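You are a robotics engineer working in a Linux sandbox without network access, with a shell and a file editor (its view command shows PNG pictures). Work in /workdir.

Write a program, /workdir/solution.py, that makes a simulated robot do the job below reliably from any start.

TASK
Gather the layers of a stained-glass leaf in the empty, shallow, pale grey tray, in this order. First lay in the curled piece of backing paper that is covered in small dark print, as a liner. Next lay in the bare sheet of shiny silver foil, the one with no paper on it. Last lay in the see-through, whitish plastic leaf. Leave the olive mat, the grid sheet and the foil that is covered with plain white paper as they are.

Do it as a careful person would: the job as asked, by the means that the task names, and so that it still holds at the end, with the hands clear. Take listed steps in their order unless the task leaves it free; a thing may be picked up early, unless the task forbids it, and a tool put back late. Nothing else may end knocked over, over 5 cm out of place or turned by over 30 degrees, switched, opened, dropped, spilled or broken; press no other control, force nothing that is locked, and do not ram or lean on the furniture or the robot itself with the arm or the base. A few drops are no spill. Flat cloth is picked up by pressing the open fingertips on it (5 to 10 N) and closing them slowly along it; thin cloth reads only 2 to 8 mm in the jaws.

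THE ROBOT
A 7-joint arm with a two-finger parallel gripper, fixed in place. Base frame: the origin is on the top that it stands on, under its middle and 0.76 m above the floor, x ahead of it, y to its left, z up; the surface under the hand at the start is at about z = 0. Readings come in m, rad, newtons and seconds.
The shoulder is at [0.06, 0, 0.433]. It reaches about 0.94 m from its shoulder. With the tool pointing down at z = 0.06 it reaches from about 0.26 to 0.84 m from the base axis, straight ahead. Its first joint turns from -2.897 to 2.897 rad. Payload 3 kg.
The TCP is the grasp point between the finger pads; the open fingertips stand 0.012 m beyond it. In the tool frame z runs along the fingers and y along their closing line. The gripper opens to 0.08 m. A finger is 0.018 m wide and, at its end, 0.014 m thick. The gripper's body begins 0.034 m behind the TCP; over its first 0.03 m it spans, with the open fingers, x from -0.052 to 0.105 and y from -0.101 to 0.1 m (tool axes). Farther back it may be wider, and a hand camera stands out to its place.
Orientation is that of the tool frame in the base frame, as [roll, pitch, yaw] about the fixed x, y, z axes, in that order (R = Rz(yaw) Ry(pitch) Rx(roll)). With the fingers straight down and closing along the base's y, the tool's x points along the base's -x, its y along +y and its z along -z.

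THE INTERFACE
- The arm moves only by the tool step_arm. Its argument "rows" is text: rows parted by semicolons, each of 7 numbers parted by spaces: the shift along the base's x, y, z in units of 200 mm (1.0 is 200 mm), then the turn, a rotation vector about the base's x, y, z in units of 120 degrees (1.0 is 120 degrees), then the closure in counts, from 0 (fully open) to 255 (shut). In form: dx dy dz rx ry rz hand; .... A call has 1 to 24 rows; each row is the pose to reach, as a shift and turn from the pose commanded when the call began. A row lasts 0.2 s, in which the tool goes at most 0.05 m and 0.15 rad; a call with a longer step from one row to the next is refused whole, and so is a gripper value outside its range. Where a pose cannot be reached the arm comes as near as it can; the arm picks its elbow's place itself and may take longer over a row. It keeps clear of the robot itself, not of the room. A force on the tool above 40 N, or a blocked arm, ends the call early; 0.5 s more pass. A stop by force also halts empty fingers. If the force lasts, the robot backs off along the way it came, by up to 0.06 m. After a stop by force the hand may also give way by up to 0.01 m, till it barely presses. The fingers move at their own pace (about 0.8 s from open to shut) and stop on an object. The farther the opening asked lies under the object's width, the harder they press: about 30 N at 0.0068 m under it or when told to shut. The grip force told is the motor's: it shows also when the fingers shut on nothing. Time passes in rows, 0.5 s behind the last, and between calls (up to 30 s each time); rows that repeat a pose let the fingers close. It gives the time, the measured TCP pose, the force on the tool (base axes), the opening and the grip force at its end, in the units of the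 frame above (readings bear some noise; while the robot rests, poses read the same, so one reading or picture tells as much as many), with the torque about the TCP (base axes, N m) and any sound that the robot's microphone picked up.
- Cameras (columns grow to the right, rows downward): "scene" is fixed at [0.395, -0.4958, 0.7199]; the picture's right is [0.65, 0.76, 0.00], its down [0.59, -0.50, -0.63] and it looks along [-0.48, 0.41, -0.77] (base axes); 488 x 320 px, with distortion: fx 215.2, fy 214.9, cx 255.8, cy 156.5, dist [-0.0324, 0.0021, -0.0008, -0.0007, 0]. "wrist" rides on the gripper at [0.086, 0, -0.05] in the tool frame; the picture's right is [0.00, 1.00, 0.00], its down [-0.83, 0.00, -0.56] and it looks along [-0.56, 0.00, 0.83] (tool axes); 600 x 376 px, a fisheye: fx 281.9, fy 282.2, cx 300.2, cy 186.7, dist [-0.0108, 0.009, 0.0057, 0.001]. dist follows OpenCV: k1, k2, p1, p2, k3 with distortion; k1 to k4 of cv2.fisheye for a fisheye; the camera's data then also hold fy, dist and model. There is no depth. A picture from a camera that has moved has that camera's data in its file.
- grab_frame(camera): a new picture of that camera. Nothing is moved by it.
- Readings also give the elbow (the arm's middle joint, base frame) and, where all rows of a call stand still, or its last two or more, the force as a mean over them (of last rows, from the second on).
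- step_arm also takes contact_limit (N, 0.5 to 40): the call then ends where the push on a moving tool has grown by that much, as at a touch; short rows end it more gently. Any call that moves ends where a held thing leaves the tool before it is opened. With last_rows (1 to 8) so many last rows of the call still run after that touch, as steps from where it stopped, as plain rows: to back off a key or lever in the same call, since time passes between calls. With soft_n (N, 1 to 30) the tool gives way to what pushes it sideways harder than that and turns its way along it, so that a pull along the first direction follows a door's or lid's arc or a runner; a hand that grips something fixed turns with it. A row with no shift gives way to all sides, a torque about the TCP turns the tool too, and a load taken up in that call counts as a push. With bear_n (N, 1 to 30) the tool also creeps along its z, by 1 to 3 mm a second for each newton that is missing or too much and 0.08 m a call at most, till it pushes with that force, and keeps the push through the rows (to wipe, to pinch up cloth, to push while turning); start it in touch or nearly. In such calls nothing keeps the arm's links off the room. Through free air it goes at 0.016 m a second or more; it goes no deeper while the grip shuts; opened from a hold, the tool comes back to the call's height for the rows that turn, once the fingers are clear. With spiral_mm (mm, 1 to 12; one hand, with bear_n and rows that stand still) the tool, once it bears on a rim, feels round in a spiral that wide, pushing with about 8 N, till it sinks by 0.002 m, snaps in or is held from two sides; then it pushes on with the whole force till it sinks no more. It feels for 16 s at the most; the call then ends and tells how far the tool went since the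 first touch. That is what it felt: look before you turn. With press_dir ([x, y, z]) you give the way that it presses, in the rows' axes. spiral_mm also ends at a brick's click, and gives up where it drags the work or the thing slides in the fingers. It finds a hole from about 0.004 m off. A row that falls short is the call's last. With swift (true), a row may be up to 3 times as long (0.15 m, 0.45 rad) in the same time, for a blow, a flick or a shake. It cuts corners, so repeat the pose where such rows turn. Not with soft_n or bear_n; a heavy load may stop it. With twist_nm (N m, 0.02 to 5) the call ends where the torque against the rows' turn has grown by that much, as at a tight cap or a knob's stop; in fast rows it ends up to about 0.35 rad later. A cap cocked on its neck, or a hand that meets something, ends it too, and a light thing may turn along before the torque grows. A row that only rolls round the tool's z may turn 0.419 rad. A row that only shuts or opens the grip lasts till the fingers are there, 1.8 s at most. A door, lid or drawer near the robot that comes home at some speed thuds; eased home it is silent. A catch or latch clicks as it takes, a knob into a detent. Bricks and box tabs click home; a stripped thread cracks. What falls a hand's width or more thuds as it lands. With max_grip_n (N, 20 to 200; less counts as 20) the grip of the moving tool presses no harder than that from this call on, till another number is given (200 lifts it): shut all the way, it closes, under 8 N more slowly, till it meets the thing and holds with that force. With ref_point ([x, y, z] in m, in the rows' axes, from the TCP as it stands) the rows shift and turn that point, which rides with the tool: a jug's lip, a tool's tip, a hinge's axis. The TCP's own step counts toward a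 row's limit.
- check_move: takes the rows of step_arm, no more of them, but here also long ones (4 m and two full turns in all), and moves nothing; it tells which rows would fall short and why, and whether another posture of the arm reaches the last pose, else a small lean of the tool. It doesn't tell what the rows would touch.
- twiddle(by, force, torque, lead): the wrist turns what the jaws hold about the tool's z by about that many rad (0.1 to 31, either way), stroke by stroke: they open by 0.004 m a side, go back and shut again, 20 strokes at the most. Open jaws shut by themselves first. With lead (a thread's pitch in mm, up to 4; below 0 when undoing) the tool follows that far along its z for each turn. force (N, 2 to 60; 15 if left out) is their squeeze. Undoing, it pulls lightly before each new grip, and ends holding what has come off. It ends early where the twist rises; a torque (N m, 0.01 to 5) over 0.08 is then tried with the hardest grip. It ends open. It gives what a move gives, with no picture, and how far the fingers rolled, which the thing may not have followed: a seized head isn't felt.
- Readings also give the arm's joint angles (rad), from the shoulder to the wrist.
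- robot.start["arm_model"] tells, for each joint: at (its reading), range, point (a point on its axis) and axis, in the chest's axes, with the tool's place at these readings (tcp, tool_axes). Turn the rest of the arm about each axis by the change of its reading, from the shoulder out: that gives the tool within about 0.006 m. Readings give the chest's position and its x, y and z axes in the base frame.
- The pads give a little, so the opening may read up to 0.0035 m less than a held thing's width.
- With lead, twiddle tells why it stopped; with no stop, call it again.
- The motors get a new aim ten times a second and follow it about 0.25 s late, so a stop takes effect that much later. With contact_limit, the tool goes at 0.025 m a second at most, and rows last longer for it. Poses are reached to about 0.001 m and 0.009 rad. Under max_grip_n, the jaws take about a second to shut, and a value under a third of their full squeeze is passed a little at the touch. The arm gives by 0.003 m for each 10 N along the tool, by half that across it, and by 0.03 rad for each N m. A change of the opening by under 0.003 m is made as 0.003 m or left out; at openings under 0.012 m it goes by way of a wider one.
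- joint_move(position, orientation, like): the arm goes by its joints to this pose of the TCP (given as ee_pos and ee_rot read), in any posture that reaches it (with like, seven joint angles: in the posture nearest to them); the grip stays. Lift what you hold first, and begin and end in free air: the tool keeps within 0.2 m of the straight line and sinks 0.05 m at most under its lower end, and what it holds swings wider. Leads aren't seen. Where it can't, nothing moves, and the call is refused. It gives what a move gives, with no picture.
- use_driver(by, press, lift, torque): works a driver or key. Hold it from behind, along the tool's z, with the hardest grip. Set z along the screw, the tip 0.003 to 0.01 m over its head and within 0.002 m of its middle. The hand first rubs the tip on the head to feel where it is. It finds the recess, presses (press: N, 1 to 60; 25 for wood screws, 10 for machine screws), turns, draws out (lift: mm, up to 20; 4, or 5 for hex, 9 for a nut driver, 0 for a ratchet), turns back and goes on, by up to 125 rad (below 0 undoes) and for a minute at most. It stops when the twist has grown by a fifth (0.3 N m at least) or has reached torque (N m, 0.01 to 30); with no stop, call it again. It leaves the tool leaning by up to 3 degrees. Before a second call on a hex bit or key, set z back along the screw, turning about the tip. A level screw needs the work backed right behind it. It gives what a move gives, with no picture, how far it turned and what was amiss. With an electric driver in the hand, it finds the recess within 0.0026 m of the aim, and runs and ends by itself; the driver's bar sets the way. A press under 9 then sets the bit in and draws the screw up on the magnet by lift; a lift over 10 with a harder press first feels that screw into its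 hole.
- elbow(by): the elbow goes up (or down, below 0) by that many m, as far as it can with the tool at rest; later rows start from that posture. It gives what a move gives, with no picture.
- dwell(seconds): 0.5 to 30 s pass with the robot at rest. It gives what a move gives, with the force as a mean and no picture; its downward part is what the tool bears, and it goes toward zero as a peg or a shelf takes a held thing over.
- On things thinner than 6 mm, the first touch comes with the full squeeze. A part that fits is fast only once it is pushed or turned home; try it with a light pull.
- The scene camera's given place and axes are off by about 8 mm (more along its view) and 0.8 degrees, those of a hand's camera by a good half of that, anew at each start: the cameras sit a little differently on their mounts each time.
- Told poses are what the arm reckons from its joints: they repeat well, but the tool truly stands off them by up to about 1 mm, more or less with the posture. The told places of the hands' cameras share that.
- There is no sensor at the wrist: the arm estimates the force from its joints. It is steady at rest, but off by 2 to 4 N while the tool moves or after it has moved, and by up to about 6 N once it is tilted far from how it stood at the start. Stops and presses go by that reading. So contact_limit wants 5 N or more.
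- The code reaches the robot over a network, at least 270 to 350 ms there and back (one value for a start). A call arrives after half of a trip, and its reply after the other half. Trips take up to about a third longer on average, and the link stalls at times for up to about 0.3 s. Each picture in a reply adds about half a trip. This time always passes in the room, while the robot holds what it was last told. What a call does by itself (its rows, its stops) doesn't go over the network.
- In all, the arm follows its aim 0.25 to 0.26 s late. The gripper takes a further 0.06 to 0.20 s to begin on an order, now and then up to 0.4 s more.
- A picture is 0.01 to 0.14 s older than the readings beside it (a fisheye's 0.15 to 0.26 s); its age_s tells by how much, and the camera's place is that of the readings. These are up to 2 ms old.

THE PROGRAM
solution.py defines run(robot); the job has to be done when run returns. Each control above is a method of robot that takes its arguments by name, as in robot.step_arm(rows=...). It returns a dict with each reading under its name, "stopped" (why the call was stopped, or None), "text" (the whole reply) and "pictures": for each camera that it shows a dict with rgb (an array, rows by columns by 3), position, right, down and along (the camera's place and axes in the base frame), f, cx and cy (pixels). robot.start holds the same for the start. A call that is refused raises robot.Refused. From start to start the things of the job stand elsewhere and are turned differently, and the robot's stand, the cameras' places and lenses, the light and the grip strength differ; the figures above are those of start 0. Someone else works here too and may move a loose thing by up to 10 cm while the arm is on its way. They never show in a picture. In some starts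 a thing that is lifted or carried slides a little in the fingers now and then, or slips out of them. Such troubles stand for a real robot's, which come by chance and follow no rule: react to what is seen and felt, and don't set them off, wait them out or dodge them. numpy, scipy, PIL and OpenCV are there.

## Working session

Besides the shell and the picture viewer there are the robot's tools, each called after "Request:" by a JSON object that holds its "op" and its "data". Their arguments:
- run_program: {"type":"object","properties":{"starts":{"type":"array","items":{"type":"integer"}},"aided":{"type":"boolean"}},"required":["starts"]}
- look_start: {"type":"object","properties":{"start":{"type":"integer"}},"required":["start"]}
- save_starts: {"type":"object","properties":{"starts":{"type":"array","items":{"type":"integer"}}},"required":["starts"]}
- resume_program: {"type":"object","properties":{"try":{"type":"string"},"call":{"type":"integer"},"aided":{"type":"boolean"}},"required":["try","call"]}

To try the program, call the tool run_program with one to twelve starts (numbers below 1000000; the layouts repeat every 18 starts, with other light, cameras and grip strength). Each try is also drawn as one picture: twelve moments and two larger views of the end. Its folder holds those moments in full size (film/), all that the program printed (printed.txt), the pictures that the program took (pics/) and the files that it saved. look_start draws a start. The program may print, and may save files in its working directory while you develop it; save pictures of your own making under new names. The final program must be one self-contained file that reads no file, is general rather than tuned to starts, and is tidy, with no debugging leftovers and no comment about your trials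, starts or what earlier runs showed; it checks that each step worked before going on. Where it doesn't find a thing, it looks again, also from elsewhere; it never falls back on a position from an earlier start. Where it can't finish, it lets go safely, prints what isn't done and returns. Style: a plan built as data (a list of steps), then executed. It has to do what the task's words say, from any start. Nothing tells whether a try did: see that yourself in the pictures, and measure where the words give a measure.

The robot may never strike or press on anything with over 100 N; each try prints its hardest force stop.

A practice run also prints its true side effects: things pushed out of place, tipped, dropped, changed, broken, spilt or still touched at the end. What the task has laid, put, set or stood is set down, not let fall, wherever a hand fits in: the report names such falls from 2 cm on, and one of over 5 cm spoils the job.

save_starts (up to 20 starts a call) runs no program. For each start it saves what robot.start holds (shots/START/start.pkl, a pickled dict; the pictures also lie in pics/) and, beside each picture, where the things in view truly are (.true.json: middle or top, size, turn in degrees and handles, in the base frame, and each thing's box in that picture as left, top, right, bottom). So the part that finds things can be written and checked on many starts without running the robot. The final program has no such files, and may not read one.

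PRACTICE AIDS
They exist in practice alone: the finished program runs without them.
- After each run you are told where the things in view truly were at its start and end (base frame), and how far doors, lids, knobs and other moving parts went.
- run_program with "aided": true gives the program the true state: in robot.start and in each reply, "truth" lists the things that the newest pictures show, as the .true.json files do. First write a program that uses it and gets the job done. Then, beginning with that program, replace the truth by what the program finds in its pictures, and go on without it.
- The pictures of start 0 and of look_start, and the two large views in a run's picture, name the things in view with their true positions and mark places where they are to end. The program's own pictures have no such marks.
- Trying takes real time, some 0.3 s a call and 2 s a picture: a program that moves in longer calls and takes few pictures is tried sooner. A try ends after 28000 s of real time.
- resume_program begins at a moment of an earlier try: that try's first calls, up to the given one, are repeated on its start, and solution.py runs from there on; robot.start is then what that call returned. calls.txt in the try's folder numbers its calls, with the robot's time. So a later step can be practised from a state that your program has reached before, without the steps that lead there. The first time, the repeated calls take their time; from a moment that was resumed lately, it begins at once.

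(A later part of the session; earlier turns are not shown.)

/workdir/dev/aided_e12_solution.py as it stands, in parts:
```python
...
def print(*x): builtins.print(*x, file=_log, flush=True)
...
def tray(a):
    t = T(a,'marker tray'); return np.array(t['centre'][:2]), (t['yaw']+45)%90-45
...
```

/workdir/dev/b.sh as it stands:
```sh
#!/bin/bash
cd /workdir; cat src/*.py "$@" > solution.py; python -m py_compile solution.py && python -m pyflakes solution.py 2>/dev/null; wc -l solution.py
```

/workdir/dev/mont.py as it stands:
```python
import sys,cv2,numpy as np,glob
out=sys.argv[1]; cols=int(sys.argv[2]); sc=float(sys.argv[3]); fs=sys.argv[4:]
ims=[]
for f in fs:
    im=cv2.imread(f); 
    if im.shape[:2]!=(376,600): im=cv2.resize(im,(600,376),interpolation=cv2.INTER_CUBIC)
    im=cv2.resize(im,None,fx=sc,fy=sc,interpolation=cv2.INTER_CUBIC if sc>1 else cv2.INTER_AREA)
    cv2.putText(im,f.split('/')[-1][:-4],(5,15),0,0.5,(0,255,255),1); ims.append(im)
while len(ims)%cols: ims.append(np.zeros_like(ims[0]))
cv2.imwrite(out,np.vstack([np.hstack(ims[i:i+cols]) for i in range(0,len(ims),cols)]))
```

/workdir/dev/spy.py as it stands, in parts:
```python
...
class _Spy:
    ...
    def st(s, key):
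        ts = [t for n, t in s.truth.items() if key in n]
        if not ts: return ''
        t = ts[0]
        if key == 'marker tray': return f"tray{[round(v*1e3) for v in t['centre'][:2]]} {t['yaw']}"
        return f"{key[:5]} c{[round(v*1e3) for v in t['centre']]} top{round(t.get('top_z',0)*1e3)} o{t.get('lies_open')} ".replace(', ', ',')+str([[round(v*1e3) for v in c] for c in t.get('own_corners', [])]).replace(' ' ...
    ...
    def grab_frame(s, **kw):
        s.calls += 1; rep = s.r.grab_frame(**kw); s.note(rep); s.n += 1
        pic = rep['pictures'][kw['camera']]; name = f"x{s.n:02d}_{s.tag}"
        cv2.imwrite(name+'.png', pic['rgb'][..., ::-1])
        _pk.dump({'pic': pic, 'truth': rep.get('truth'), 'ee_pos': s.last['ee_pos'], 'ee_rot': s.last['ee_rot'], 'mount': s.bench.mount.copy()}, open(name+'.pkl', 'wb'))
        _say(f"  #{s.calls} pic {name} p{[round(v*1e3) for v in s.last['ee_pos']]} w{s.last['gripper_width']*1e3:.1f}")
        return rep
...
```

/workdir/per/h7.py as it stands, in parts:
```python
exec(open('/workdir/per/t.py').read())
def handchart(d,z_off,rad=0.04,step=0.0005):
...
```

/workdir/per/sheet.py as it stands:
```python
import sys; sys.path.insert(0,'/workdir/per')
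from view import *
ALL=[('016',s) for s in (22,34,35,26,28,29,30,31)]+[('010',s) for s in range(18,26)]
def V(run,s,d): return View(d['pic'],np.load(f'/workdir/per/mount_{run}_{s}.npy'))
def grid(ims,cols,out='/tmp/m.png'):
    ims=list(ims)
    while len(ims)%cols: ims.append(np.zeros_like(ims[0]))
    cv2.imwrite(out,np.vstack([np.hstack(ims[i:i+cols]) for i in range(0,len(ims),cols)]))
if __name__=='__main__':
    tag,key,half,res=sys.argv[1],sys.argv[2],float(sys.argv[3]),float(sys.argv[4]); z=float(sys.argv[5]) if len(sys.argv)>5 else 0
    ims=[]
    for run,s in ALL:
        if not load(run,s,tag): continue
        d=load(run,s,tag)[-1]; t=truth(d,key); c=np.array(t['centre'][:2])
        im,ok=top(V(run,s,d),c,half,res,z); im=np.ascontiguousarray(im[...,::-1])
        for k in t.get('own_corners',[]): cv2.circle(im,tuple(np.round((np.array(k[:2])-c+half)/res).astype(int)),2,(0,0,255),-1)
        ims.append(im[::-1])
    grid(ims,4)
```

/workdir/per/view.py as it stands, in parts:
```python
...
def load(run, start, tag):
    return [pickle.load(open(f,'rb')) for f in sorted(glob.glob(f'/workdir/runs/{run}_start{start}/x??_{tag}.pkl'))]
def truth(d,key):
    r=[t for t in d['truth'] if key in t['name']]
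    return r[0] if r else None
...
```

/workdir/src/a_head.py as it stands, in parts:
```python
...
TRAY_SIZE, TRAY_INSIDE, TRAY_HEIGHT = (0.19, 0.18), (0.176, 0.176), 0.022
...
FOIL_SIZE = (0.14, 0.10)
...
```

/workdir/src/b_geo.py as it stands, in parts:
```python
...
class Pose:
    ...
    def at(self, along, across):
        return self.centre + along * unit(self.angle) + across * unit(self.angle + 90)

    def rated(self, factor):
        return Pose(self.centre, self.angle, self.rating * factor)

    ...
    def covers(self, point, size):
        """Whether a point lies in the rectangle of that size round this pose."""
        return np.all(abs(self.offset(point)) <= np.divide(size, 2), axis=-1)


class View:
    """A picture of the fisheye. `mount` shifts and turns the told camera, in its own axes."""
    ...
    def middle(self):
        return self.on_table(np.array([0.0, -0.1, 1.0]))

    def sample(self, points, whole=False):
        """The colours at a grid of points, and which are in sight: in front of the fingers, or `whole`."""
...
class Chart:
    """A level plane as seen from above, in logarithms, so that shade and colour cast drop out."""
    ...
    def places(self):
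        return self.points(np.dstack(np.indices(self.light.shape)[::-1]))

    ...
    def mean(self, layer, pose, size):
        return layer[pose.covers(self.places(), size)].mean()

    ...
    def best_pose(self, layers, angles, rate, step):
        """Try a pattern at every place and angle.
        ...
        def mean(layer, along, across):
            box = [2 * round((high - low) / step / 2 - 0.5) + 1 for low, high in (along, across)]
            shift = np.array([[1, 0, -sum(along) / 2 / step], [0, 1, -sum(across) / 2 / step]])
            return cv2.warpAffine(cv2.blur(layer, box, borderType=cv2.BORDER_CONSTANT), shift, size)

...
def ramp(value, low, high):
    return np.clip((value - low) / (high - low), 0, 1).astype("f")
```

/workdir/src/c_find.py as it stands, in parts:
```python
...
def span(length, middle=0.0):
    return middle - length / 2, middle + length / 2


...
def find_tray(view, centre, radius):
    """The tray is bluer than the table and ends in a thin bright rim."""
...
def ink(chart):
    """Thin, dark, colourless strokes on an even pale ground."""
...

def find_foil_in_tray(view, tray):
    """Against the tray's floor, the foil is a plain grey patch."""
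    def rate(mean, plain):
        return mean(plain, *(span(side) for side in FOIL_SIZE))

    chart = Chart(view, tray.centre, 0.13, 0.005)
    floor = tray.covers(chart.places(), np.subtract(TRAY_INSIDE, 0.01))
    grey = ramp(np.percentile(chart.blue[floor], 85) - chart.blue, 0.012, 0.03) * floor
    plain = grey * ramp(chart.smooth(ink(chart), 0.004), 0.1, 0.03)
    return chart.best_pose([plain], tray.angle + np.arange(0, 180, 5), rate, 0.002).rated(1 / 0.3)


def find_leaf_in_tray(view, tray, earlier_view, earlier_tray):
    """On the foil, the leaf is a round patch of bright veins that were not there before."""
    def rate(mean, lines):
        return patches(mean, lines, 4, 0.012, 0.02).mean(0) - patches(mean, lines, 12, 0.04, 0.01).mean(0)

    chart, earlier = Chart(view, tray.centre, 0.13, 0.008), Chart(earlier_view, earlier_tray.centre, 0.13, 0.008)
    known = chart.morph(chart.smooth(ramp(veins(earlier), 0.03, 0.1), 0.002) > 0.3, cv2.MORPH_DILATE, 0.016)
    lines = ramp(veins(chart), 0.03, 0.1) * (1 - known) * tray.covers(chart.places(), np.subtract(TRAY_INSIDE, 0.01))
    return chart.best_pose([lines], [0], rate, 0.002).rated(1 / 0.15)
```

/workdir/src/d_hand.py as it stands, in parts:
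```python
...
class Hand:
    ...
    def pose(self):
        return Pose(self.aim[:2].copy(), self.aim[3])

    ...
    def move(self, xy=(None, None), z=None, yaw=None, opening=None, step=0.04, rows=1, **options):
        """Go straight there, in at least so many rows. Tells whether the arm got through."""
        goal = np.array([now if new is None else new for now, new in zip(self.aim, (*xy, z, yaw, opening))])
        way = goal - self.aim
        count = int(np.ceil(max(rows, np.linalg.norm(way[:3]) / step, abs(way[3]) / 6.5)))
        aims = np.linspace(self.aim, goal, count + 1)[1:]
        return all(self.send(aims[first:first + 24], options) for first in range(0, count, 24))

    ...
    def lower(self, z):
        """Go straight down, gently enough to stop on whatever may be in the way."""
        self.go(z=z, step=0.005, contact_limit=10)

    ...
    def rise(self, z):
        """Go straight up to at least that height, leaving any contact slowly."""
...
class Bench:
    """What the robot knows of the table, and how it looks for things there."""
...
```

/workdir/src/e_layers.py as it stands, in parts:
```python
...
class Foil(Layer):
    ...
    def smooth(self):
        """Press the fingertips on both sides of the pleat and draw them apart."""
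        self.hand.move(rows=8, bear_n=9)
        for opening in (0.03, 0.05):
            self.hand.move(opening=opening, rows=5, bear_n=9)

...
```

```bash
cd /workdir; sed -n '/find the bare foil/,/see the leaf/p' runs/019_start112/log.txt | cut -c1-170; sed -n '/see the leaf/,$p' runs/019_start112/log.txt | head -20 | cut -c1-170; ls runs/019_start112/*.png | head -30
```

```text
== find the bare foil
    find_foil [394, 640] a62 r0.00 | 
    find_foil [268, 162] a179 r0.78 | 
    find_foil [528, 100] a4 r1.61 | 
    find_foil [530, 100] a4 r2.53 | 
  #55 pic x12_find_foil p[530, 90, 170] w79.9
    find_foil [529, 99] a4 r2.25 | 
  #58 pic x13_find_foil p[529, 89, 170] w79.9
    find_foil [529, 99] a4 r2.20 | 
== pick up the foil
  #59 t111 p[528.6,98.7,59.3] y94 r+0.2 F[-0.1,0.8,1.6] w65.9 g0.0   
  #60 t114 p[529.7,99.0,14.9] y94 r+0.1 F[0.2,0.3,1.2] w65.9 g0.0 contact_limit   
  #61 t115 p[529.7,99.5,13.0] y94 r-0.0 F[-0.2,0.7,4.3] w65.9 g0.0   
  #62 t116 p[530.0,99.5,12.9] y94 r-0.0 F[-1.0,1.4,8.7] w65.9 g0.0   
  #63 t125 p[530.4,98.8,13.0] y94 r-0.1 F[0.3,-0.3,8.2] w4.9 g3.6   
  #64 t127 p[529.5,99.2,26.0] y94 r+0.0 F[0.7,-0.8,-0.4] w1.6 g28.7   
  #67 pic x14_pick_foil p[529, 99, 100] w1.6
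    find_foil [584, 229] a2 r0.00 | 
== carry the foil to the tray
  #71 pic x15_carry_foil p[190, 588, 100] w1.6
    find_tray [195, 561] a175 r1.00 | 
== lay the foil in
  #73 t142 p[192.1,587.6,19.8] y85 r-0.2 F[0.8,0.3,1.5] w1.6 g29.1 contact_limit   
  #74 t144 p[192.1,587.5,17.9] y85 r-0.2 F[0.5,0.5,2.4] w1.6 g29.2   
  #75 t145 p[192.1,587.5,17.9] y85 r-0.2 F[0.5,0.5,2.0] w11.3 g0.1   
== smooth the foil out
  #76 t148 p[192.2,588.1,17.2] y85 r-0.1 F[0.9,-1.2,8.5] w11.3 g0.0 bear_n   
  #77 t155 p[191.9,588.2,17.1] y85 r+0.0 F[-0.3,2.3,10.4] w29.2 g0.1 bear_n   
  #78 t157 p[192.2,588.4,17.1] y85 r+0.0 F[2.1,-1.7,10.3] w49.7 g0.1 bear_n   
== see the foil lie in the tray
  #79 t158 p[191.6,587.5,26.5] y85 r-0.1 F[0.7,0.1,0.6] w50.2 g0.1   
  #80 t160 p[191.8,586.6,69.9] y85 r-0.2 F[0.3,0.8,0.7] w50.2 g0.0   
  #84 pic x16_see_foil p[195, 550, 170] w79.9
    find_tray [194, 563] a175 r2.00 | 
    find_foil_in_tray [187, 551] a85 r1.64 | 
== find the plastic leaf
    find_leaf [84, 401] a0 r1.33 | 
    find_leaf [332, 87] a0 r0.25 | 
    find_leaf [84, 400] a0 r0.34 | 
    find_leaf [543, 220] a0 r0.06 | 
  #87 pic x17_find_leaf p[85, 391, 170] w79.9
    find_leaf [85, 401] a0 r1.33 | 
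  #90 pic x18_find_leaf p[85, 391, 110] w79.9
    find_leaf [84, 400] a0 r1.33 | 
== pick up the leaf
  #91 t173 p[89.7,400.2,59.6] y90 r+0.5 F[-0.5,0.7,1.0] w58.1 g0.0   
  #92 t176 p[90.3,400.0,15.2] y90 r+0.5 F[0.2,-0.2,1.3] w58.1 g0.2 contact_limit   
  #93 t177 p[90.0,400.3,12.9] y90 r+0.7 F[0.7,-1.2,6.8] w58.1 g0.1   
  #94 t178 p[89.9,400.2,12.8] y90 r+0.8 F[-0.2,-1.7,9.8] w57.8 g0.0   
  #95 t180 p[99.9,401.2,12.7] y91 r+1.0 F[-2.5,0.7,13.0] w27.8 g3.7   
  #96 t182 p[102.0,399.9,23.6] y91 r+0.5 F[0.7,-0.6,1.1] w26.7 g0.4   
  #97 t183 p[101.8,399.5,65.1] y90 r-0.2 F[0.8,0.9,1.0] w26.7 g0.4   
  #98 t184 p[101.8,399.6,64.8] y90 r-0.2 F[0.7,0.8,1.0] w26.7 g0.4   
  #99 pic x19_pick_leaf p[102, 400, 65] w26.7
    find_leaf [188, 422] a0 r0.01 | 
== carry the leaf to the tray
  #100 t186 p[194.5,546.7,64.8] y85 r-0.1 F[0.6,0.8,0.4] w26.7 g0.1   
  #101 t188 p[194.2,546.5,64.6] y85 r-0.2 F[0.8,0.6,0.7] w26.7 g0.5   
  #102 t189 p[194.2,546.5,64.6] y85 r-0.2 F[0.8,0.6,0.7] w26.7 g0.7   
  #103 pic x20_carry_leaf p[194, 546, 65] w26.7
    find_tray [195, 564] a176 r1.35 | 
== lay the leaf in
  #104 t191 p[195.2,548.2,64.6] y86 r-0.2 F[1.4,0.7,1.4] w26.7 g0.6   
  #105 t193 p[195.1,547.6,32.0] y86 r-0.1 F[0.2,-0.2,1.3] w26.7 g0.5 contact_limit   
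  #106 t196 p[220.7,546.1,31.9] y86 r-0.1 F[0.1,0.6,0.3] w77.8 g0.0   
== see the leaf lie in the tray
== see the leaf lie in the tray
  #107 t198 p[220.0,546.0,44.7] y86 r-0.1 F[1.2,0.1,0.2] w77.8 g0.1   
  #108 t199 p[219.7,546.1,69.9] y86 r+0.2 F[0.8,0.2,1.0] w77.8 g0.0   
  #112 pic x21_see_leaf p[196, 554, 170] w77.8
    find_tray [194, 562] a175 r1.90 | 
    find_leaf_in_tray [176, 572] a0 r0.82 | 
!! SETBACK Setback('it does not show there')
== find the plastic leaf
  #118 pic x22_find_leaf p[84, 391, 170] w77.8
    find_leaf [-35, 307] a0 r0.05 | 
    find_leaf [84, 401] a0 r1.33 | 
    find_leaf [332, 87] a0 r0.25 | 
    find_leaf [84, 400] a0 r0.34 | 
    find_leaf [543, 220] a0 r0.06 | 
  #122 pic x23_find_leaf p[78, 395, 170] w77.8
    find_leaf [187, 275] a0 r0.01 | 
  #126 pic x24_find_leaf p[200, 420, 270] w77.8
    find_leaf [-39, 308] a0 r0.51 | 
  #129 pic x25_find_leaf p[360, 220, 270] w77.8
    find_leaf [334, 92] a0 r0.13 | 
runs/019_start112/film.png
runs/019_start112/x01_look_tray.png
runs/019_start112/x02_look_tray.png
runs/019_start112/x03_look_tray.png
runs/019_start112/x04_look_tray.png
runs/019_start112/x05_find_paper.png
runs/019_start112/x06_find_paper.png
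runs/019_start112/x07_bring_paper.png
runs/019_start112/x08_bring_paper.png
runs/019_start112/x09_pick_paper.png
runs/019_start112/x10_carry_paper.png
runs/019_start112/x11_see_paper.png
runs/019_start112/x12_find_foil.png
runs/019_start112/x13_find_foil.png
runs/019_start112/x14_pick_foil.png
runs/019_start112/x15_carry_foil.png
runs/019_start112/x16_see_foil.png
runs/019_start112/x17_find_leaf.png
runs/019_start112/x18_find_leaf.png
runs/019_start112/x19_pick_leaf.png
runs/019_start112/x20_carry_leaf.png
runs/019_start112/x21_see_leaf.png
runs/019_start112/x22_find_leaf.png
runs/019_start112/x23_find_leaf.png
runs/019_start112/x24_find_leaf.png
runs/019_start112/x25_find_leaf.png
runs/019_start112/x26_find_leaf.png
runs/019_start112/x27_find_leaf.png
runs/019_start112/x28_find_leaf.png
runs/019_start112/x29_find_leaf.png
```

```bash
cd /workdir; python dev/mont.py per/o.png 3 0.75 runs/019_start112/x1[1456]*.png runs/019_start112/x21*.png runs/019_start113/x1[234]*.png runs/019_start113/x*see_leaf.png; for s in 108 109 110 111 113 114 115 124; do echo == $s; sed -n '/pick up the foil/,/carry the foil/p' runs/019_start$s/log.txt | grep '#' | sed -n '3,7p' | cut -c1-110; done
```

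```text
== 108
  #49 t92 p[582.2,100.7,13.6] y94 r-0.1 F[-2.5,-2.3,4.7] w66.0 g0.6   
  #50 t93 p[582.0,100.7,13.6] y94 r-0.1 F[-2.0,-2.8,6.5] w66.0 g0.3   
  #51 t103 p[582.3,101.2,13.6] y94 r-0.3 F[-2.1,-2.3,8.0] w1.6 g28.2   
  #52 t105 p[581.0,100.2,26.2] y94 r-0.2 F[-2.1,-0.9,-0.4] w1.6 g27.2   
  #55 pic x12_pick_foil p[581, 101, 100] w1.6
== 109
  #49 t98 p[580.1,49.4,13.3] y94 r-0.0 F[-0.2,2.0,3.1] w65.9 g0.0   
  #50 t99 p[580.2,49.4,13.2] y94 r-0.0 F[0.2,1.6,7.2] w65.9 g0.1   
  #51 t105 p[580.2,49.0,13.2] y94 r-0.1 F[-0.9,1.7,8.1] w1.8 g31.6   
  #52 t107 p[579.2,48.8,25.8] y94 r-0.1 F[-2.2,1.4,-0.7] w1.8 g31.5   
  #55 pic x12_pick_foil p[579, 49, 100] w1.8
== 110
  #49 t96 p[579.8,99.2,13.3] y94 r-0.1 F[0.0,-0.5,0.5] w65.8 g0.0   
  #50 t98 p[580.0,99.2,13.1] y94 r-0.0 F[-0.9,-0.4,4.7] w66.0 g0.0   
  #51 t103 p[580.1,99.0,13.2] y94 r-0.2 F[0.1,-0.3,4.4] w1.7 g33.9   
  #52 t105 p[579.8,98.7,26.0] y94 r-0.2 F[0.4,1.3,-0.6] w1.7 g33.6   
  #55 pic x12_pick_foil p[579, 99, 100] w1.7
== 111
  #49 t94 p[579.8,99.7,13.6] y94 r-0.0 F[-2.3,0.0,3.5] w66.1 g0.0   
  #50 t95 p[580.1,99.6,13.6] y94 r-0.0 F[-3.1,0.2,9.0] w66.1 g0.3   
  #51 t100 p[580.5,99.0,13.7] y94 r-0.3 F[-1.7,-0.7,8.0] w1.8 g25.4   
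  #52 t102 p[579.2,99.5,26.1] y94 r-0.3 F[0.1,-0.7,-1.4] w1.8 g26.8   
  #55 pic x12_pick_foil p[579, 99, 100] w1.8
== 113
  #49 t92 p[579.9,98.8,13.3] y94 r-0.1 F[-2.0,-0.4,1.3] w65.5 g0.2   
  #50 t92 p[580.0,98.8,13.2] y94 r-0.0 F[-2.4,-0.6,4.3] w65.8 g1.0   
  #51 t98 p[581.0,99.1,13.0] y94 r-0.1 F[-1.6,-0.1,2.8] w1.8 g29.8   
  #52 t100 p[579.9,99.6,26.3] y94 r-0.0 F[0.9,0.6,0.4] w1.8 g29.9   
  #55 pic x12_pick_foil p[579, 99, 100] w1.8
== 114
  #49 t96 p[578.7,100.9,13.4] y94 r+0.0 F[-0.8,0.5,-2.8] w65.5 g0.1   
  #50 t97 p[579.0,100.9,13.3] y94 r+0.0 F[-1.8,0.3,1.8] w65.7 g0.3   
  #51 t102 p[580.0,101.1,13.2] y94 r-0.2 F[-0.6,-0.6,1.6] w1.6 g22.7   
  #52 t104 p[578.7,100.9,25.7] y94 r-0.1 F[0.5,1.3,-2.4] w1.6 g23.3   
  #55 pic x12_pick_foil p[579, 101, 100] w1.6
== 115
  #49 t98 p[580.8,100.3,13.2] y94 r+0.1 F[-0.1,2.2,5.5] w65.5 g0.1   
  #50 t99 p[580.9,100.4,13.2] y94 r-0.0 F[-1.2,0.5,8.8] w65.5 g0.1   
  #51 t110 p[581.0,100.4,13.2] y94 r+0.1 F[1.0,0.8,6.2] w1.6 g43.9   
  #52 t112 p[580.3,101.1,25.8] y94 r+0.2 F[0.6,1.2,-1.5] w1.6 g44.1   
  #55 pic x12_pick_foil p[580, 101, 100] w1.6
== 124
  #61 t118 p[529.0,49.2,13.2] y94 r+0.0 F[0.7,1.2,1.9] w65.6 g0.0   
  #62 t119 p[529.4,49.3,13.1] y94 r+0.0 F[-1.0,1.1,10.2] w65.6 g0.0   
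  #63 t124 p[529.5,49.0,13.3] y94 r-0.1 F[2.0,-0.3,7.2] w1.6 g25.9   
  #64 t126 p[528.2,49.4,26.0] y94 r-0.1 F[1.9,2.2,-1.0] w1.6 g25.9   
  #67 pic x14_pick_foil p[528, 49, 100] w1.6
```

View /workdir/per/o.png

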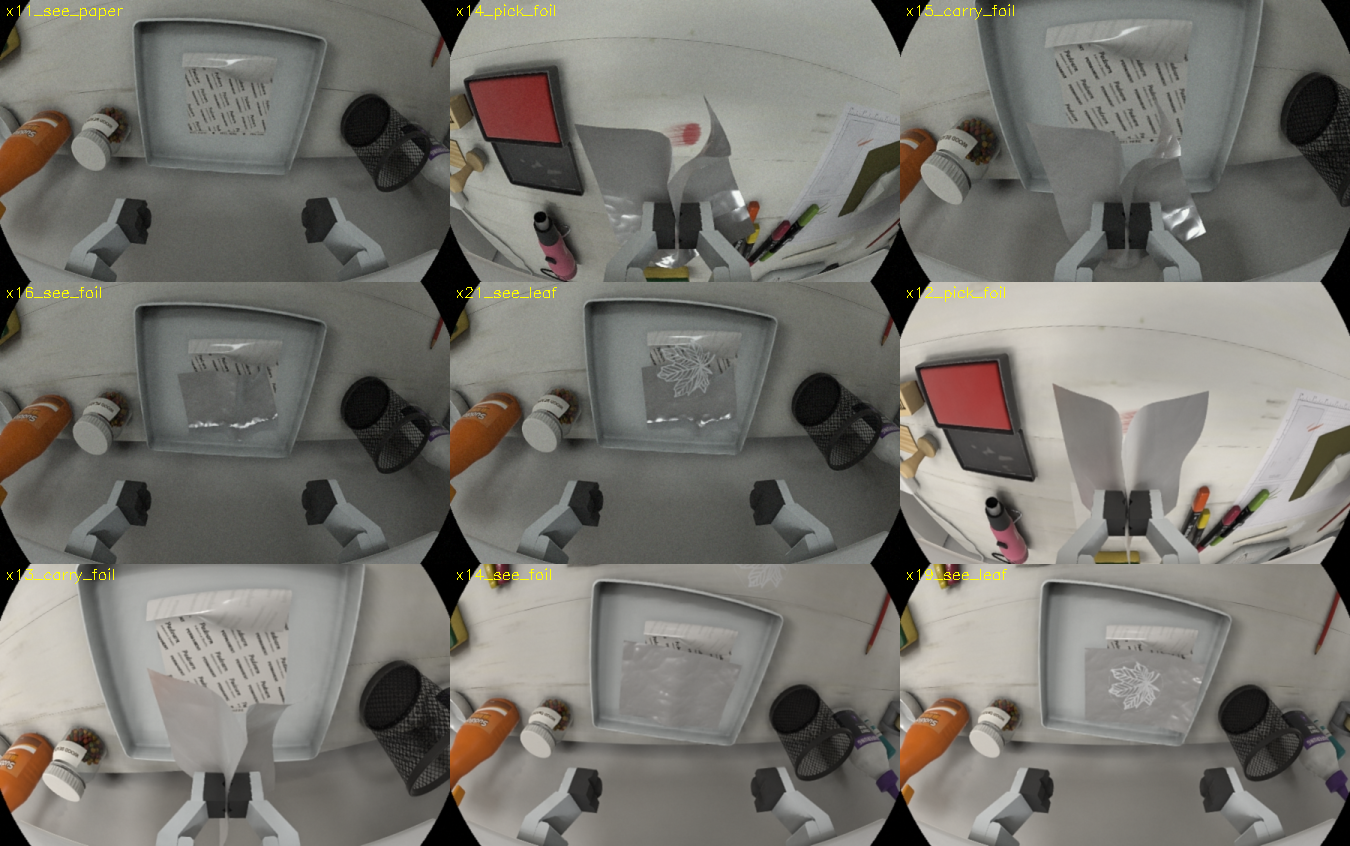

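```bash
cd /workdir; cat > per/h8.py <<'E'
exec(open('/workdir/per/t.py').read())
tiles=[]
for fn in sys.argv[1:]:
    d=pickle.load(open(fn,'rb')); v=View(d['pic'],d['mount'])
    c=np.array([0.145,0.405]); n=160; a=np.arange(-n,n+1)*0.0005
    X,Y=np.meshgrid(c[0]+a,c[1]-a); im,seen=v.sample(np.dstack([X,Y,0*X]),True)
    im=np.clip((im.astype(float)-np.median(im))*2.2+140,0,255).astype('u1')
    cv2.putText(im,fn.split('start')[1][:18],(2,12),0,0.45,(255,0,0),1); tiles.append(im)
while len(tiles)%4: tiles.append(tiles[0]*0)
cv2.imwrite('/workdir/per/o.png',np.vstack([np.hstack(tiles[i:i+4]) for i in range(0,len(tiles),4)])[...,::-1])
E
python per/h8.py runs/019_start114/x{16,20,24,28}*.pkl runs/019_start111/x{16,20}*.pkl runs/019_start108/x16*.pkl runs/019_start113/x16*.pkl;  sed -n '/pick up the leaf/,/carry the leaf/p' runs/019_start108/log.txt | cut -c1-130
```

```text
== pick up the leaf
  #79 t145 p[141.9,401.7,60.3] y90 r+0.5 F[-1.6,-0.8,-0.2] w57.7 g0.0   
  #80 t147 p[141.9,401.0,14.8] y90 r+0.5 F[-0.8,-1.3,-1.5] w57.7 g0.0 contact_limit   
  #81 t149 p[141.8,401.1,13.1] y90 r+0.7 F[0.0,-2.4,6.8] w57.5 g0.1   
  #82 t150 p[141.8,401.1,13.0] y90 r+0.7 F[-1.7,-4.0,16.0] w57.5 g0.0   
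  #83 t152 p[152.9,402.2,13.2] y90 r+1.2 F[-4.6,-5.6,19.7] w27.1 g4.7   
  #84 t155 p[154.1,401.4,24.1] y90 r+0.5 F[-2.1,-1.8,1.3] w26.7 g0.6   
  #85 t156 p[153.9,401.4,64.5] y90 r-0.0 F[0.5,-2.2,-1.3] w26.5 g0.0   
  #86 t157 p[153.9,401.4,64.6] y90 r-0.1 F[0.1,-2.1,-1.3] w26.5 g0.2   
  #87 pic x17_pick_leaf p[154, 401, 65] w26.5
    find_leaf [139, 447] a0 r0.00 | 
== carry the leaf to the tray
```

View /workdir/per/o.png

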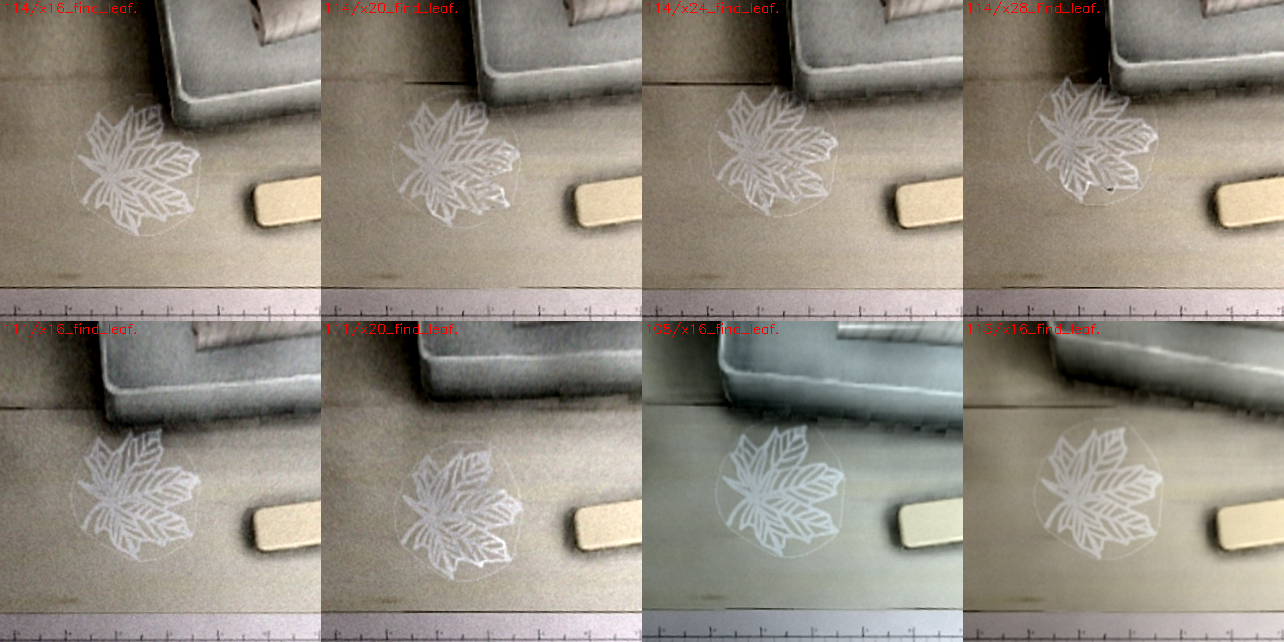

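```bash
cd /workdir; python - <<'E'
p='src/c_find.py'; s=open(p).read()
a=s.index('def find_foil_in_tray'); b=s.index('def find_leaf_in_tray')
s=s[:a]+'''def find_foil_in_tray(view, tray, earlier_view, earlier_tray):
    """Against the tray's floor, the foil is a plain grey patch that was not there before."""
    def plain(chart, tray):
        floor = tray.covers(chart.places(), np.subtract(TRAY_INSIDE, 0.01))
        grey = ramp(np.percentile(chart.blue[floor], 85) - chart.blue, 0.012, 0.03) * floor
        return grey * ramp(chart.smooth(ink(chart), 0.004), 0.1, 0.03)

    def rate(mean, patch):
        return sum(mean(patch, *(span(side * share) for side in FOIL_SIZE)) for share in (0.6, 0.8, 1.0)) / 3

    chart, earlier = Chart(view, tray.centre, 0.13, 0.005), Chart(earlier_view, earlier_tray.centre, 0.13, 0.005)
    patch = plain(chart, tray) * (1 - plain(earlier, earlier_tray))
    return chart.best_pose([patch], tray.angle + np.array([0, 90]), rate, 0.002).rated(1 / 0.3)


'''+s[b:]
open(p,'w').write(s)
E
cat > per/h9.py <<'E'
exec(open('/workdir/per/t.py').read())
import re,os
def L(fn): d=pickle.load(open(fn,'rb')); return d,View(d['pic'],d['mount'])
TR={108:(204,552),109:(194,529),110:(213,585),111:(187,550),112:(174,586),113:(199,555),114:(227,542),115:(181,563),124:(185,518)}
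for dn in sorted(glob.glob('/workdir/runs/01[789]_start*')):
    pp=sorted(glob.glob(dn+'/x*see_paper.pkl')); ff=sorted(glob.glob(dn+'/x*see_foil.pkl'))
    if not pp or not ff: continue
    (d0,v0),(d1,v1)=L(pp[-1]),L(ff[-1])
    t0=find_tray(v0,v0.middle(),0.12); t1=find_tray(v1,v1.middle(),0.12)
    p=find_foil_in_tray(v1,t1,v0,t0); q=find_foil_in_tray(v0,t0,v0,t0)
    T=truth(d1,'flat foil')['centre'][:2] if d1['truth'] else np.array(TR[int(dn.split('start')[1])])/1e3
    print(dn[-12:],f'{p.rating:.2f} self {q.rating:.2f}',np.round((p.centre-T)*1e3), round(p.angle))
E
python per/h9.py
```

```text
s/017_start0 2.59 self 0.13 [-1. 10.] 174
s/017_start1 3.15 self 0.09 [-1.  2.] 184
s/017_start2 3.02 self 0.09 [2. 1.] 10
s/017_start3 3.02 self 0.10 [-1.  4.] 5
s/017_start4 2.54 self 0.13 [4. 9.] 175
s/017_start5 2.82 self 0.13 [1. 4.] 170
s/017_start6 3.18 self 0.08 [-1.  1.] 9
s/017_start7 3.23 self 0.10 [0. 1.] 1
s/017_start8 2.90 self 0.07 [-3.  8.] 186
s/018_start2 0.97 self 0.10 [-3.  7.] 10
s/018_start9 1.68 self 0.10 [  6. -18.] 256
019_start108 2.73 self 0.12 [ 9. -6.] 174
019_start109 3.17 self 0.09 [4. 3.] 184
019_start110 3.13 self 0.08 [3. 1.] 10
019_start111 2.98 self 0.10 [17.  4.] 4
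019_start112 1.84 self 0.15 [18. -3.] 175
019_start113 3.02 self 0.13 [19. -1.] 170
019_start114 3.01 self 0.09 [-1.  1.] 9
019_start115 3.17 self 0.10 [24.  3.] 1
019_start124 3.09 self 0.10 [0. 2.] 173
```

```bash
cd /workdir; for s in 113 115 110; do sed -n '/carry the leaf/,$p' runs/019_start$s/log.txt | cut -c1-130; done; tail -22 runs/019_start113/calls.txt | cut -c1-100; for s in 0 1 2 3 4 5 6 7 8; do grep -A3 'see the foil' runs/017_start$s/log.txt | grep -o 'flat  c\[[^]]*\]' | head -1; grep END runs/017_start$s/log.txt | grep -o 'flat  c\[[^]]*\]'; done | paste - -
```

```text
== carry the leaf to the tray
  #88 t159 p[225.4,551.3,65.1] y80 r+0.2 F[-0.9,1.5,0.7] w26.2 g0.4   
  #89 t160 p[225.1,550.8,65.1] y80 r+0.2 F[-0.7,1.8,0.7] w26.2 g0.6   
  #90 t161 p[225.2,550.8,65.0] y80 r+0.1 F[-0.7,1.8,0.7] w26.2 g0.4   
  #91 pic x18_carry_leaf p[225, 551, 65] w26.2
    find_tray [218, 526] a170 r1.19 | 
== lay the leaf in
  #92 t163 p[223.6,550.9,64.8] y80 r+0.1 F[0.5,0.5,1.1] w26.2 g1.3   
  #93 t165 p[224.0,550.8,32.4] y80 r+0.1 F[-0.4,0.2,0.0] w26.2 g0.0 contact_limit   
  #94 t168 p[248.9,546.9,31.6] y80 r+0.2 F[-0.2,3.2,-1.2] w78.4 g0.0   
== see the leaf lie in the tray
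  #95 t169 p[248.9,546.7,44.5] y80 r+0.2 F[0.0,1.5,-1.6] w78.4 g0.0   
  #96 t171 p[248.2,546.7,69.9] y80 r-0.2 F[-1.4,-0.2,-0.8] w78.4 g0.1   
  #100 pic x19_see_leaf p[218, 515, 170] w78.4
    find_tray [219, 526] a170 r2.22 | 
    find_leaf_in_tray [211, 544] a0 r3.09 | 
END    
== carry the leaf to the tray
  #88 t170 p[211.6,561.0,64.3] y91 r+0.1 F[-1.1,1.2,-0.1] w26.2 g1.0   
  #89 t171 p[211.5,560.6,64.5] y91 r+0.1 F[-0.2,2.5,0.7] w26.2 g0.7   
  #90 t172 p[211.5,560.6,64.5] y91 r+0.1 F[-0.2,2.3,0.4] w26.2 g0.6   
  #91 pic x18_carry_leaf p[212, 561, 64] w26.2
    find_tray [206, 535] a1 r0.86 | 
== lay the leaf in
  #92 t174 p[211.1,559.5,64.6] y91 r+0.1 F[-0.1,2.1,-0.2] w26.2 g0.5   
  #93 t177 p[210.6,559.2,31.8] y91 r+0.1 F[-0.3,2.3,0.9] w26.3 g0.0 contact_limit   
  #94 t180 p[235.5,559.3,31.2] y91 r+0.1 F[-0.4,2.1,-1.3] w78.3 g0.0   
== see the leaf lie in the tray
  #95 t181 p[236.0,559.5,43.7] y91 r+0.1 F[0.6,0.7,-1.6] w78.3 g0.1   
  #96 t182 p[235.7,560.1,69.9] y91 r+0.0 F[0.4,1.3,-1.3] w78.3 g0.1   
    find_tray [208, 534] a0 r2.15 | 
    find_tray [209, 536] a181 r1.16 | 
    find_tray [209, 536] a1 r0.89 | 
    find_tray [208, 520] a-1 r0.70 | 
  #100 pic x19_see_leaf p[208, 524, 169] w78.3
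    find_tray [206, 536] a1 r2.16 | 
    find_leaf_in_tray [190, 560] a0 r3.30 | 
END    
== carry the leaf to the tray
  #89 t164 p[224.8,583.5,65.0] y100 r+0.1 F[-0.2,-1.5,-0.4] w27.8 g0.9   
  #90 t165 p[224.1,583.9,65.7] y100 r-0.2 F[-0.4,-1.6,-1.0] w27.8 g0.6   
  #91 t166 p[224.1,583.9,65.7] y100 r-0.2 F[-0.5,-1.6,-1.0] w27.8 g0.4   
  #92 pic x18_carry_leaf p[224, 584, 66] w27.8
    find_tray [225, 561] a10 r1.30 | 
== lay the leaf in
  #93 t168 p[224.1,583.9,65.7] y100 r-0.2 F[-0.4,-1.6,-1.0] w27.8 g0.5   
  #94 t170 p[224.2,583.7,32.8] y100 r-0.1 F[1.0,0.0,0.3] w27.8 g0.9 contact_limit   
  #95 t173 p[248.8,588.1,32.7] y100 r-0.1 F[1.2,-1.2,-0.9] w77.8 g0.1   
== see the leaf lie in the tray
  #96 t175 p[249.2,587.4,45.8] y100 r-0.1 F[0.7,0.2,-1.4] w77.8 g0.1   
  #97 t176 p[248.4,587.6,69.9] y100 r-0.1 F[0.6,1.0,0.0] w77.8 g0.0   
  #101 pic x19_see_leaf p[224, 551, 170] w77.8
    find_tray [225, 561] a10 r2.05 | 
    find_leaf_in_tray [217, 583] a0 r3.59 | 
END    
79 144.6 s step_arm
80 147.2 s step_arm
81 148.4 s step_arm
82 149.4 s step_arm
83 151.8 s step_arm
84 153.9 s step_arm
85 155.3 s step_arm
86 156.3 s step_arm
87 156.6 s grab_frame
88 158.6 s step_arm
89 159.6 s step_arm
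90 160.6 s step_arm
91 160.9 s grab_frame
92 162.7 s step_arm
93 164.9 s step_arm
94 167.8 s step_arm
95 169.3 s step_arm
96 170.6 s step_arm
97 171.6 s step_arm
98 173.0 s step_arm
99 174.0 s step_arm
100 174.3 s grab_frame
flat  c[207,533,11]	flat  c[200,528,7]
flat  c[213,585,7]	flat  c[205,551,7]
flat  c[184,564,12]	flat  c[221,551,9]
flat  c[225,536,7]	flat  c[200,562,8]
flat  c[201,550,11]	
```

```bash
cd /workdir; cat > dev/probe1.py <<'E'
def run(robot):
    spy=_Spy(robot); b=spy.bench=Bench(spy); h=b.hand; h.aim[4]=0.028; spy.tag='leaf'
    def see(tag):
        spy.grab_frame(camera='wrist'); print(tag, np.round(np.array(h.reading['ee_pos'])*1e3,1), h.reading['gripper_width'], spy.st('acetate'), '\n    ', spy.st('flat foil')[:24], spy.st('printed')[:24])
    see('above')
    h.lower(0.04); see('z40'); h.lower(0.032); see('z32')
    p=h.pose()
    for k in (0.2,0.4,0.6,0.8,1.0):
        h.move(p.at(0,-0.025*k), opening=0.028+0.05*k, rows=2); see(f'open{k}')
    h.rise(0.07); see('up')
E
dev/b.sh dev/spy.py dev/probe1.py
```

```text
976 solution.py
```

Request:
{"op": "resume_program", "data": {"try": "019_start113", "call": 92, "aided": true}}

```text
start 113: the program ran to its end; ended at 179 s after 18 calls; force stops 0; side effects: none; picture: runs/020_start113/film.png
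truly, at the start (base frame, m): printed backing paper middle [0.298, 0.165, 0.004], its own corners [[0.289, 0.118, 0.01], [0.357, 0.119, 0.001], [0.356, 0.213, 0.0], [0.287, 0.212, 0.01]], 77% lying open; marker tray middle [0.219, 0.528, 0.011], turned 170.0 degrees; flat foil piece middle [0.58, 0.1, 0.0], its own corners [[0.514, 0.045, 0.0], [0.653, 0.055, 0.0], [0.646, 0.155, 0.0], [0.507, 0.145, 0.0]], 100% lying open; uncolored acetate leaf middle [0.135, 0.402, 0.0], its own corners [[0.101, 0.393, 0.0], [0.145, 0.367, 0.0], [0.164, 0.41, 0.0], [0.127, 0.436, 0.0]], 100% lying open; bone folder middle [0.263, 0.39, 0.003], turned 8.0 degrees; pen pot middle [0.05, 0.585, 0.049], turned 0.0 degrees; white backing paper middle [0.191, 0.195, 0.003], its own corners [[0.13, 0.134, 0.001], [0.221, 0.18, 0.018], [0.257, 0.255, 0.007], [0.11, 0.222, 0.001]], 95% lying open; pencil middle [-0.07, 0.4, 0.004], turned 80.0 degrees; grid paper sheet middle [0.198, 0.2, 0.0], its own corners [[-0.018, 0.06, 0.0], [0.414, 0.06, 0.0], [0.414, 0.34, 0.0], [-0.018, 0.34, 0.0]], 100% lying open; crinkled foil piece middle [0.186, 0.184, 0.002], its own corners [[0.131, 0.123, 0.0], [0.243, 0.15, 0.004], [0.239, 0.244, 0.004], [0.115, 0.216, 0.001]], 100% lying open; glue bottle middle [-0.05, 0.6, 0.088], turned 0.0 degrees; silicone mat middle [0.233, 0.167, 0.001], its own corners [[0.184, 0.074, 0.001], [0.326, 0.118, 0.001], [0.283, 0.26, 0.001], [0.14, 0.216, 0.001]], 100% lying open; eraser middle [-0.12, 0.285, 0.006], turned 15.0 degrees; fine tip cap middle [0.397, 0.35, 0.008], turned 28.0 degrees; marker middle [0.384, 0.274, 0.008], turned 5.0 degrees; fine tip cap middle [0.419, 0.385, 0.007], turned 176.0 degrees
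truly, at the end (base frame, m): printed backing paper middle [0.197, 0.517, 0.007], its own corners [[0.241, 0.484, 0.005], [0.247, 0.574, 0.004], [0.153, 0.579, 0.004], [0.153, 0.51, 0.004]], 78% lying open; marker tray middle [0.219, 0.528, 0.011], turned 170.0 degrees; flat foil piece middle [0.199, 0.554, 0.009], its own corners [[0.13, 0.514, 0.022], [0.258, 0.495, 0.011], [0.272, 0.594, 0.008], [0.14, 0.61, 0.022]], 100% lying open; uncolored acetate leaf middle [0.206, 0.55, 0.008], its own corners [[0.173, 0.542, 0.007], [0.215, 0.516, 0.009], [0.235, 0.557, 0.006], [0.199, 0.584, 0.006]], 100% lying open; lid middle [0.39, 0.59, 0.066], turned 0.0 degrees; bead jar middle [0.39, 0.59, 0.034], turned 0.0 degrees; bone folder middle [0.263, 0.39, 0.003], turned 8.0 degrees; pen pot middle [0.05, 0.585, 0.049], turned 0.0 degrees; alcohol spray bottle middle [0.5, 0.59, 0.112], turned 0.0 degrees; marker middle [0.413, 0.308, 0.008], turned 176.0 degrees; marker middle [0.384, 0.274, 0.008], turned 56.0 degrees; glue bottle middle [-0.05, 0.6, 0.088], turned 0.0 degrees; marker middle [0.449, 0.31, 0.007], turned 9.0 degrees; brush tip cap middle [0.41, 0.263, 0.008], turned 176.0 degrees; sponge middle [0.575, 0.435, 0.016]; brush tip cap middle [0.377, 0.229, 0.008], turned -87.0 degrees
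truly, parts that move: alcohol spray bottle trigger turns from 0 (shut) to 20 (open) degrees: -0 at the start, -0 to -0 on the way, -0 at the end
above [223.8 550.8  64.9] 0.0262 aceta c[219,553,57] top69 o0.76 [[200,544,36],[219,519,67],[238,558,55],[219,586,53]] 
     flat  c[219,553,7] top14 print c[207,516,7] top21
z40 [224.  551.3  39.7] 0.0262 aceta c[220,553,32] top44 o0.77 [[200,544,11],[219,519,42],[238,558,29],[220,586,28]] 
     flat  c[219,553,7] top14 print c[207,516,7] top21
z32 [224.5 550.5  32.2] 0.0262 aceta c[220,552,25] top37 o0.79 [[197,545,6],[220,519,35],[238,557,22],[220,586,20]] 
     flat  c[217,553,11] top2 print c[203,516,7] top21
open0.2 [229.  550.1  32.4] 0.0381 aceta c[206,550,8] top12 o1.0 [[173,542,7],[215,516,9],[235,557,6],[199,584,6]] 
     flat  c[199,554,9] top24 print c[197,517,7] top21
open0.4 [234.  549.2  32.4] 0.0479 aceta c[206,550,8] top12 o1.0 [[173,542,7],[215,516,9],[235,557,6],[199,584,6]] 
     flat  c[199,554,9] top24 print c[197,517,7] top21
open0.6 [239.1 548.2  32.1] 0.0577 aceta c[206,550,8] top12 o1.0 [[173,542,7],[215,516,9],[235,557,6],[199,584,6]] 
     flat  c[199,554,9] top24 print c[197,517,7] top21
open0.8 [244.3 547.1  32.2] 0.0679 aceta c[206,550,8] top12 o1.0 [[173,542,7],[215,516,9],[235,557,6],[199,584,6]] 
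     flat  c[199,554,9] top24 print c[197,517,7] top21
open1.0 [248.6 546.6  32.1] 0.078 aceta c[206,550,8] top12 o1.0 [[173,542,7],[215,516,9],[235,557,6],[199,584,6]] 
     flat  c[199,554,9] top24 print c[197,517,7] top21
up [248.3 546.7  70.3] 0.078 aceta c[206,550,8] top12 o1.0 [[173,542,7],[215,516,9],[235,557,6],[199,584,6]] 
     flat  c[199,554,9] top24 print c[197,517,7] top21
```

```bash
cd /workdir; cat > dev/probe1.py <<'E'
def run(robot):
    spy=_Spy(robot); b=spy.bench=Bench(spy); h=b.hand; h.aim[4]=0.028; spy.tag='leaf'
    def see(tag):
        spy.grab_frame(camera='wrist'); print(tag, np.round(np.array(h.reading['ee_pos'])*1e3,1), h.reading['gripper_width'], spy.st('acetate'), '\n    ', spy.st('flat foil')[:26], spy.st('printed')[:24])
    h.lower(0.036); see('z36')
    p=h.pose()
    h.move(p.at(0,-0.006), 0.029, step=0.003); see('z29')
    h.move(p.at(0,-0.010), 0.022, step=0.003); see('z22')
    p=h.pose()
    for k in (0.2,0.5):
        h.move(p.at(0,-0.025*k), opening=0.028+0.05*k, rows=4); see(f'open{k}')
    h.rise(0.07); see('up')
E
dev/b.sh dev/spy.py dev/probe1.py
```

```text
978 solution.py
```

Request:
{"op": "resume_program", "data": {"try": "019_start113", "call": 92, "aided": true}}

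```text
start 113: the program ran to its end; ended at 177 s after 13 calls; force stops 0; side effects: none; picture: runs/021_start113/film.png
truly, at the start (base frame, m): printed backing paper middle [0.298, 0.165, 0.004], its own corners [[0.289, 0.118, 0.01], [0.357, 0.119, 0.001], [0.356, 0.213, 0.0], [0.287, 0.212, 0.01]], 77% lying open; marker tray middle [0.219, 0.528, 0.011], turned 170.0 degrees; flat foil piece middle [0.58, 0.1, 0.0], its own corners [[0.514, 0.045, 0.0], [0.653, 0.055, 0.0], [0.646, 0.155, 0.0], [0.507, 0.145, 0.0]], 100% lying open; uncolored acetate leaf middle [0.135, 0.402, 0.0], its own corners [[0.101, 0.393, 0.0], [0.145, 0.367, 0.0], [0.164, 0.41, 0.0], [0.127, 0.436, 0.0]], 100% lying open; bone folder middle [0.263, 0.39, 0.003], turned 8.0 degrees; pen pot middle [0.05, 0.585, 0.049], turned 0.0 degrees; white backing paper middle [0.191, 0.195, 0.003], its own corners [[0.13, 0.134, 0.001], [0.221, 0.18, 0.018], [0.257, 0.255, 0.007], [0.11, 0.222, 0.001]], 95% lying open; pencil middle [-0.07, 0.4, 0.004], turned 80.0 degrees; grid paper sheet middle [0.198, 0.2, 0.0], its own corners [[-0.018, 0.06, 0.0], [0.414, 0.06, 0.0], [0.414, 0.34, 0.0], [-0.018, 0.34, 0.0]], 100% lying open; crinkled foil piece middle [0.186, 0.184, 0.002], its own corners [[0.131, 0.123, 0.0], [0.243, 0.15, 0.004], [0.239, 0.244, 0.004], [0.115, 0.216, 0.001]], 100% lying open; glue bottle middle [-0.05, 0.6, 0.088], turned 0.0 degrees; silicone mat middle [0.233, 0.167, 0.001], its own corners [[0.184, 0.074, 0.001], [0.326, 0.118, 0.001], [0.283, 0.26, 0.001], [0.14, 0.216, 0.001]], 100% lying open; eraser middle [-0.12, 0.285, 0.006], turned 15.0 degrees; fine tip cap middle [0.397, 0.35, 0.008], turned 28.0 degrees; marker middle [0.384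, 0.274, 0.008], turned 5.0 degrees; fine tip cap middle [0.419, 0.385, 0.007], turned 176.0 degrees
truly, at the end (base frame, m): printed backing paper middle [0.204, 0.517, 0.007], its own corners [[0.247, 0.483, 0.005], [0.255, 0.573, 0.004], [0.162, 0.581, 0.004], [0.16, 0.512, 0.004]], 77% lying open; marker tray middle [0.219, 0.528, 0.011], turned 170.0 degrees; flat foil piece middle [0.214, 0.554, 0.009], its own corners [[0.143, 0.517, 0.021], [0.271, 0.493, 0.011], [0.289, 0.591, 0.008], [0.157, 0.614, 0.02]], 100% lying open; uncolored acetate leaf middle [0.221, 0.551, 0.008], its own corners [[0.187, 0.546, 0.007], [0.227, 0.516, 0.01], [0.251, 0.556, 0.006], [0.217, 0.585, 0.006]], 100% lying open; lid middle [0.39, 0.59, 0.066], turned 0.0 degrees; bead jar middle [0.39, 0.59, 0.034], turned 0.0 degrees; bone folder middle [0.263, 0.39, 0.003], turned 8.0 degrees; pen pot middle [0.05, 0.585, 0.049], turned 0.0 degrees; alcohol spray bottle middle [0.5, 0.59, 0.112], turned 0.0 degrees; marker middle [0.413, 0.308, 0.008], turned 176.0 degrees; glue bottle middle [-0.05, 0.6, 0.088], turned 0.0 degrees; marker middle [0.384, 0.274, 0.008], turned 56.0 degrees; marker middle [0.449, 0.31, 0.007], turned 9.0 degrees; brush tip cap middle [0.41, 0.263, 0.008], turned 176.0 degrees; brush tip cap middle [0.377, 0.229, 0.008], turned -87.0 degrees; sponge middle [0.575, 0.435, 0.016]
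z36 [223.8 551.   36.8] 0.0262 aceta c[219,553,29] top40 o0.75 [[199,545,8],[219,520,39],[238,558,26],[219,586,24]] 
     flat  c[220,553,8] top15 o print c[207,516,7] top21
z29 [229.5 550.2  29.3] 0.0262 aceta c[225,552,22] top33 o0.8 [[201,545,5],[226,518,32],[243,557,19],[226,585,18]] 
     flat  c[221,553,11] top23  print c[206,516,7] top21
z22 [234.3 549.3  22.1] 0.0262 aceta c[230,551,16] top26 o0.85 [[202,544,5],[232,517,24],[248,556,12],[230,584,11]] 
     flat  c[222,553,11] top25  print c[208,516,7] top21
open0.2 [239.  548.5  22.2] 0.0374 aceta c[221,551,8] top11 o1.0 [[187,546,7],[227,516,9],[251,556,6],[217,585,6]] 
     flat  c[214,554,9] top23 o print c[204,517,7] top21
open0.5 [245.5 547.2  22.1] 0.0525 aceta c[221,551,8] top12 o1.0 [[187,546,7],[227,516,10],[251,556,6],[217,585,6]] 
     flat  c[214,554,9] top23 o print c[204,517,7] top21
up [246.1 547.4  69.5] 0.0525 aceta c[221,551,8] top12 o1.0 [[187,546,7],[227,516,10],[251,556,6],[217,585,6]] 
     flat  c[214,554,9] top23 o print c[204,517,7] top21
```

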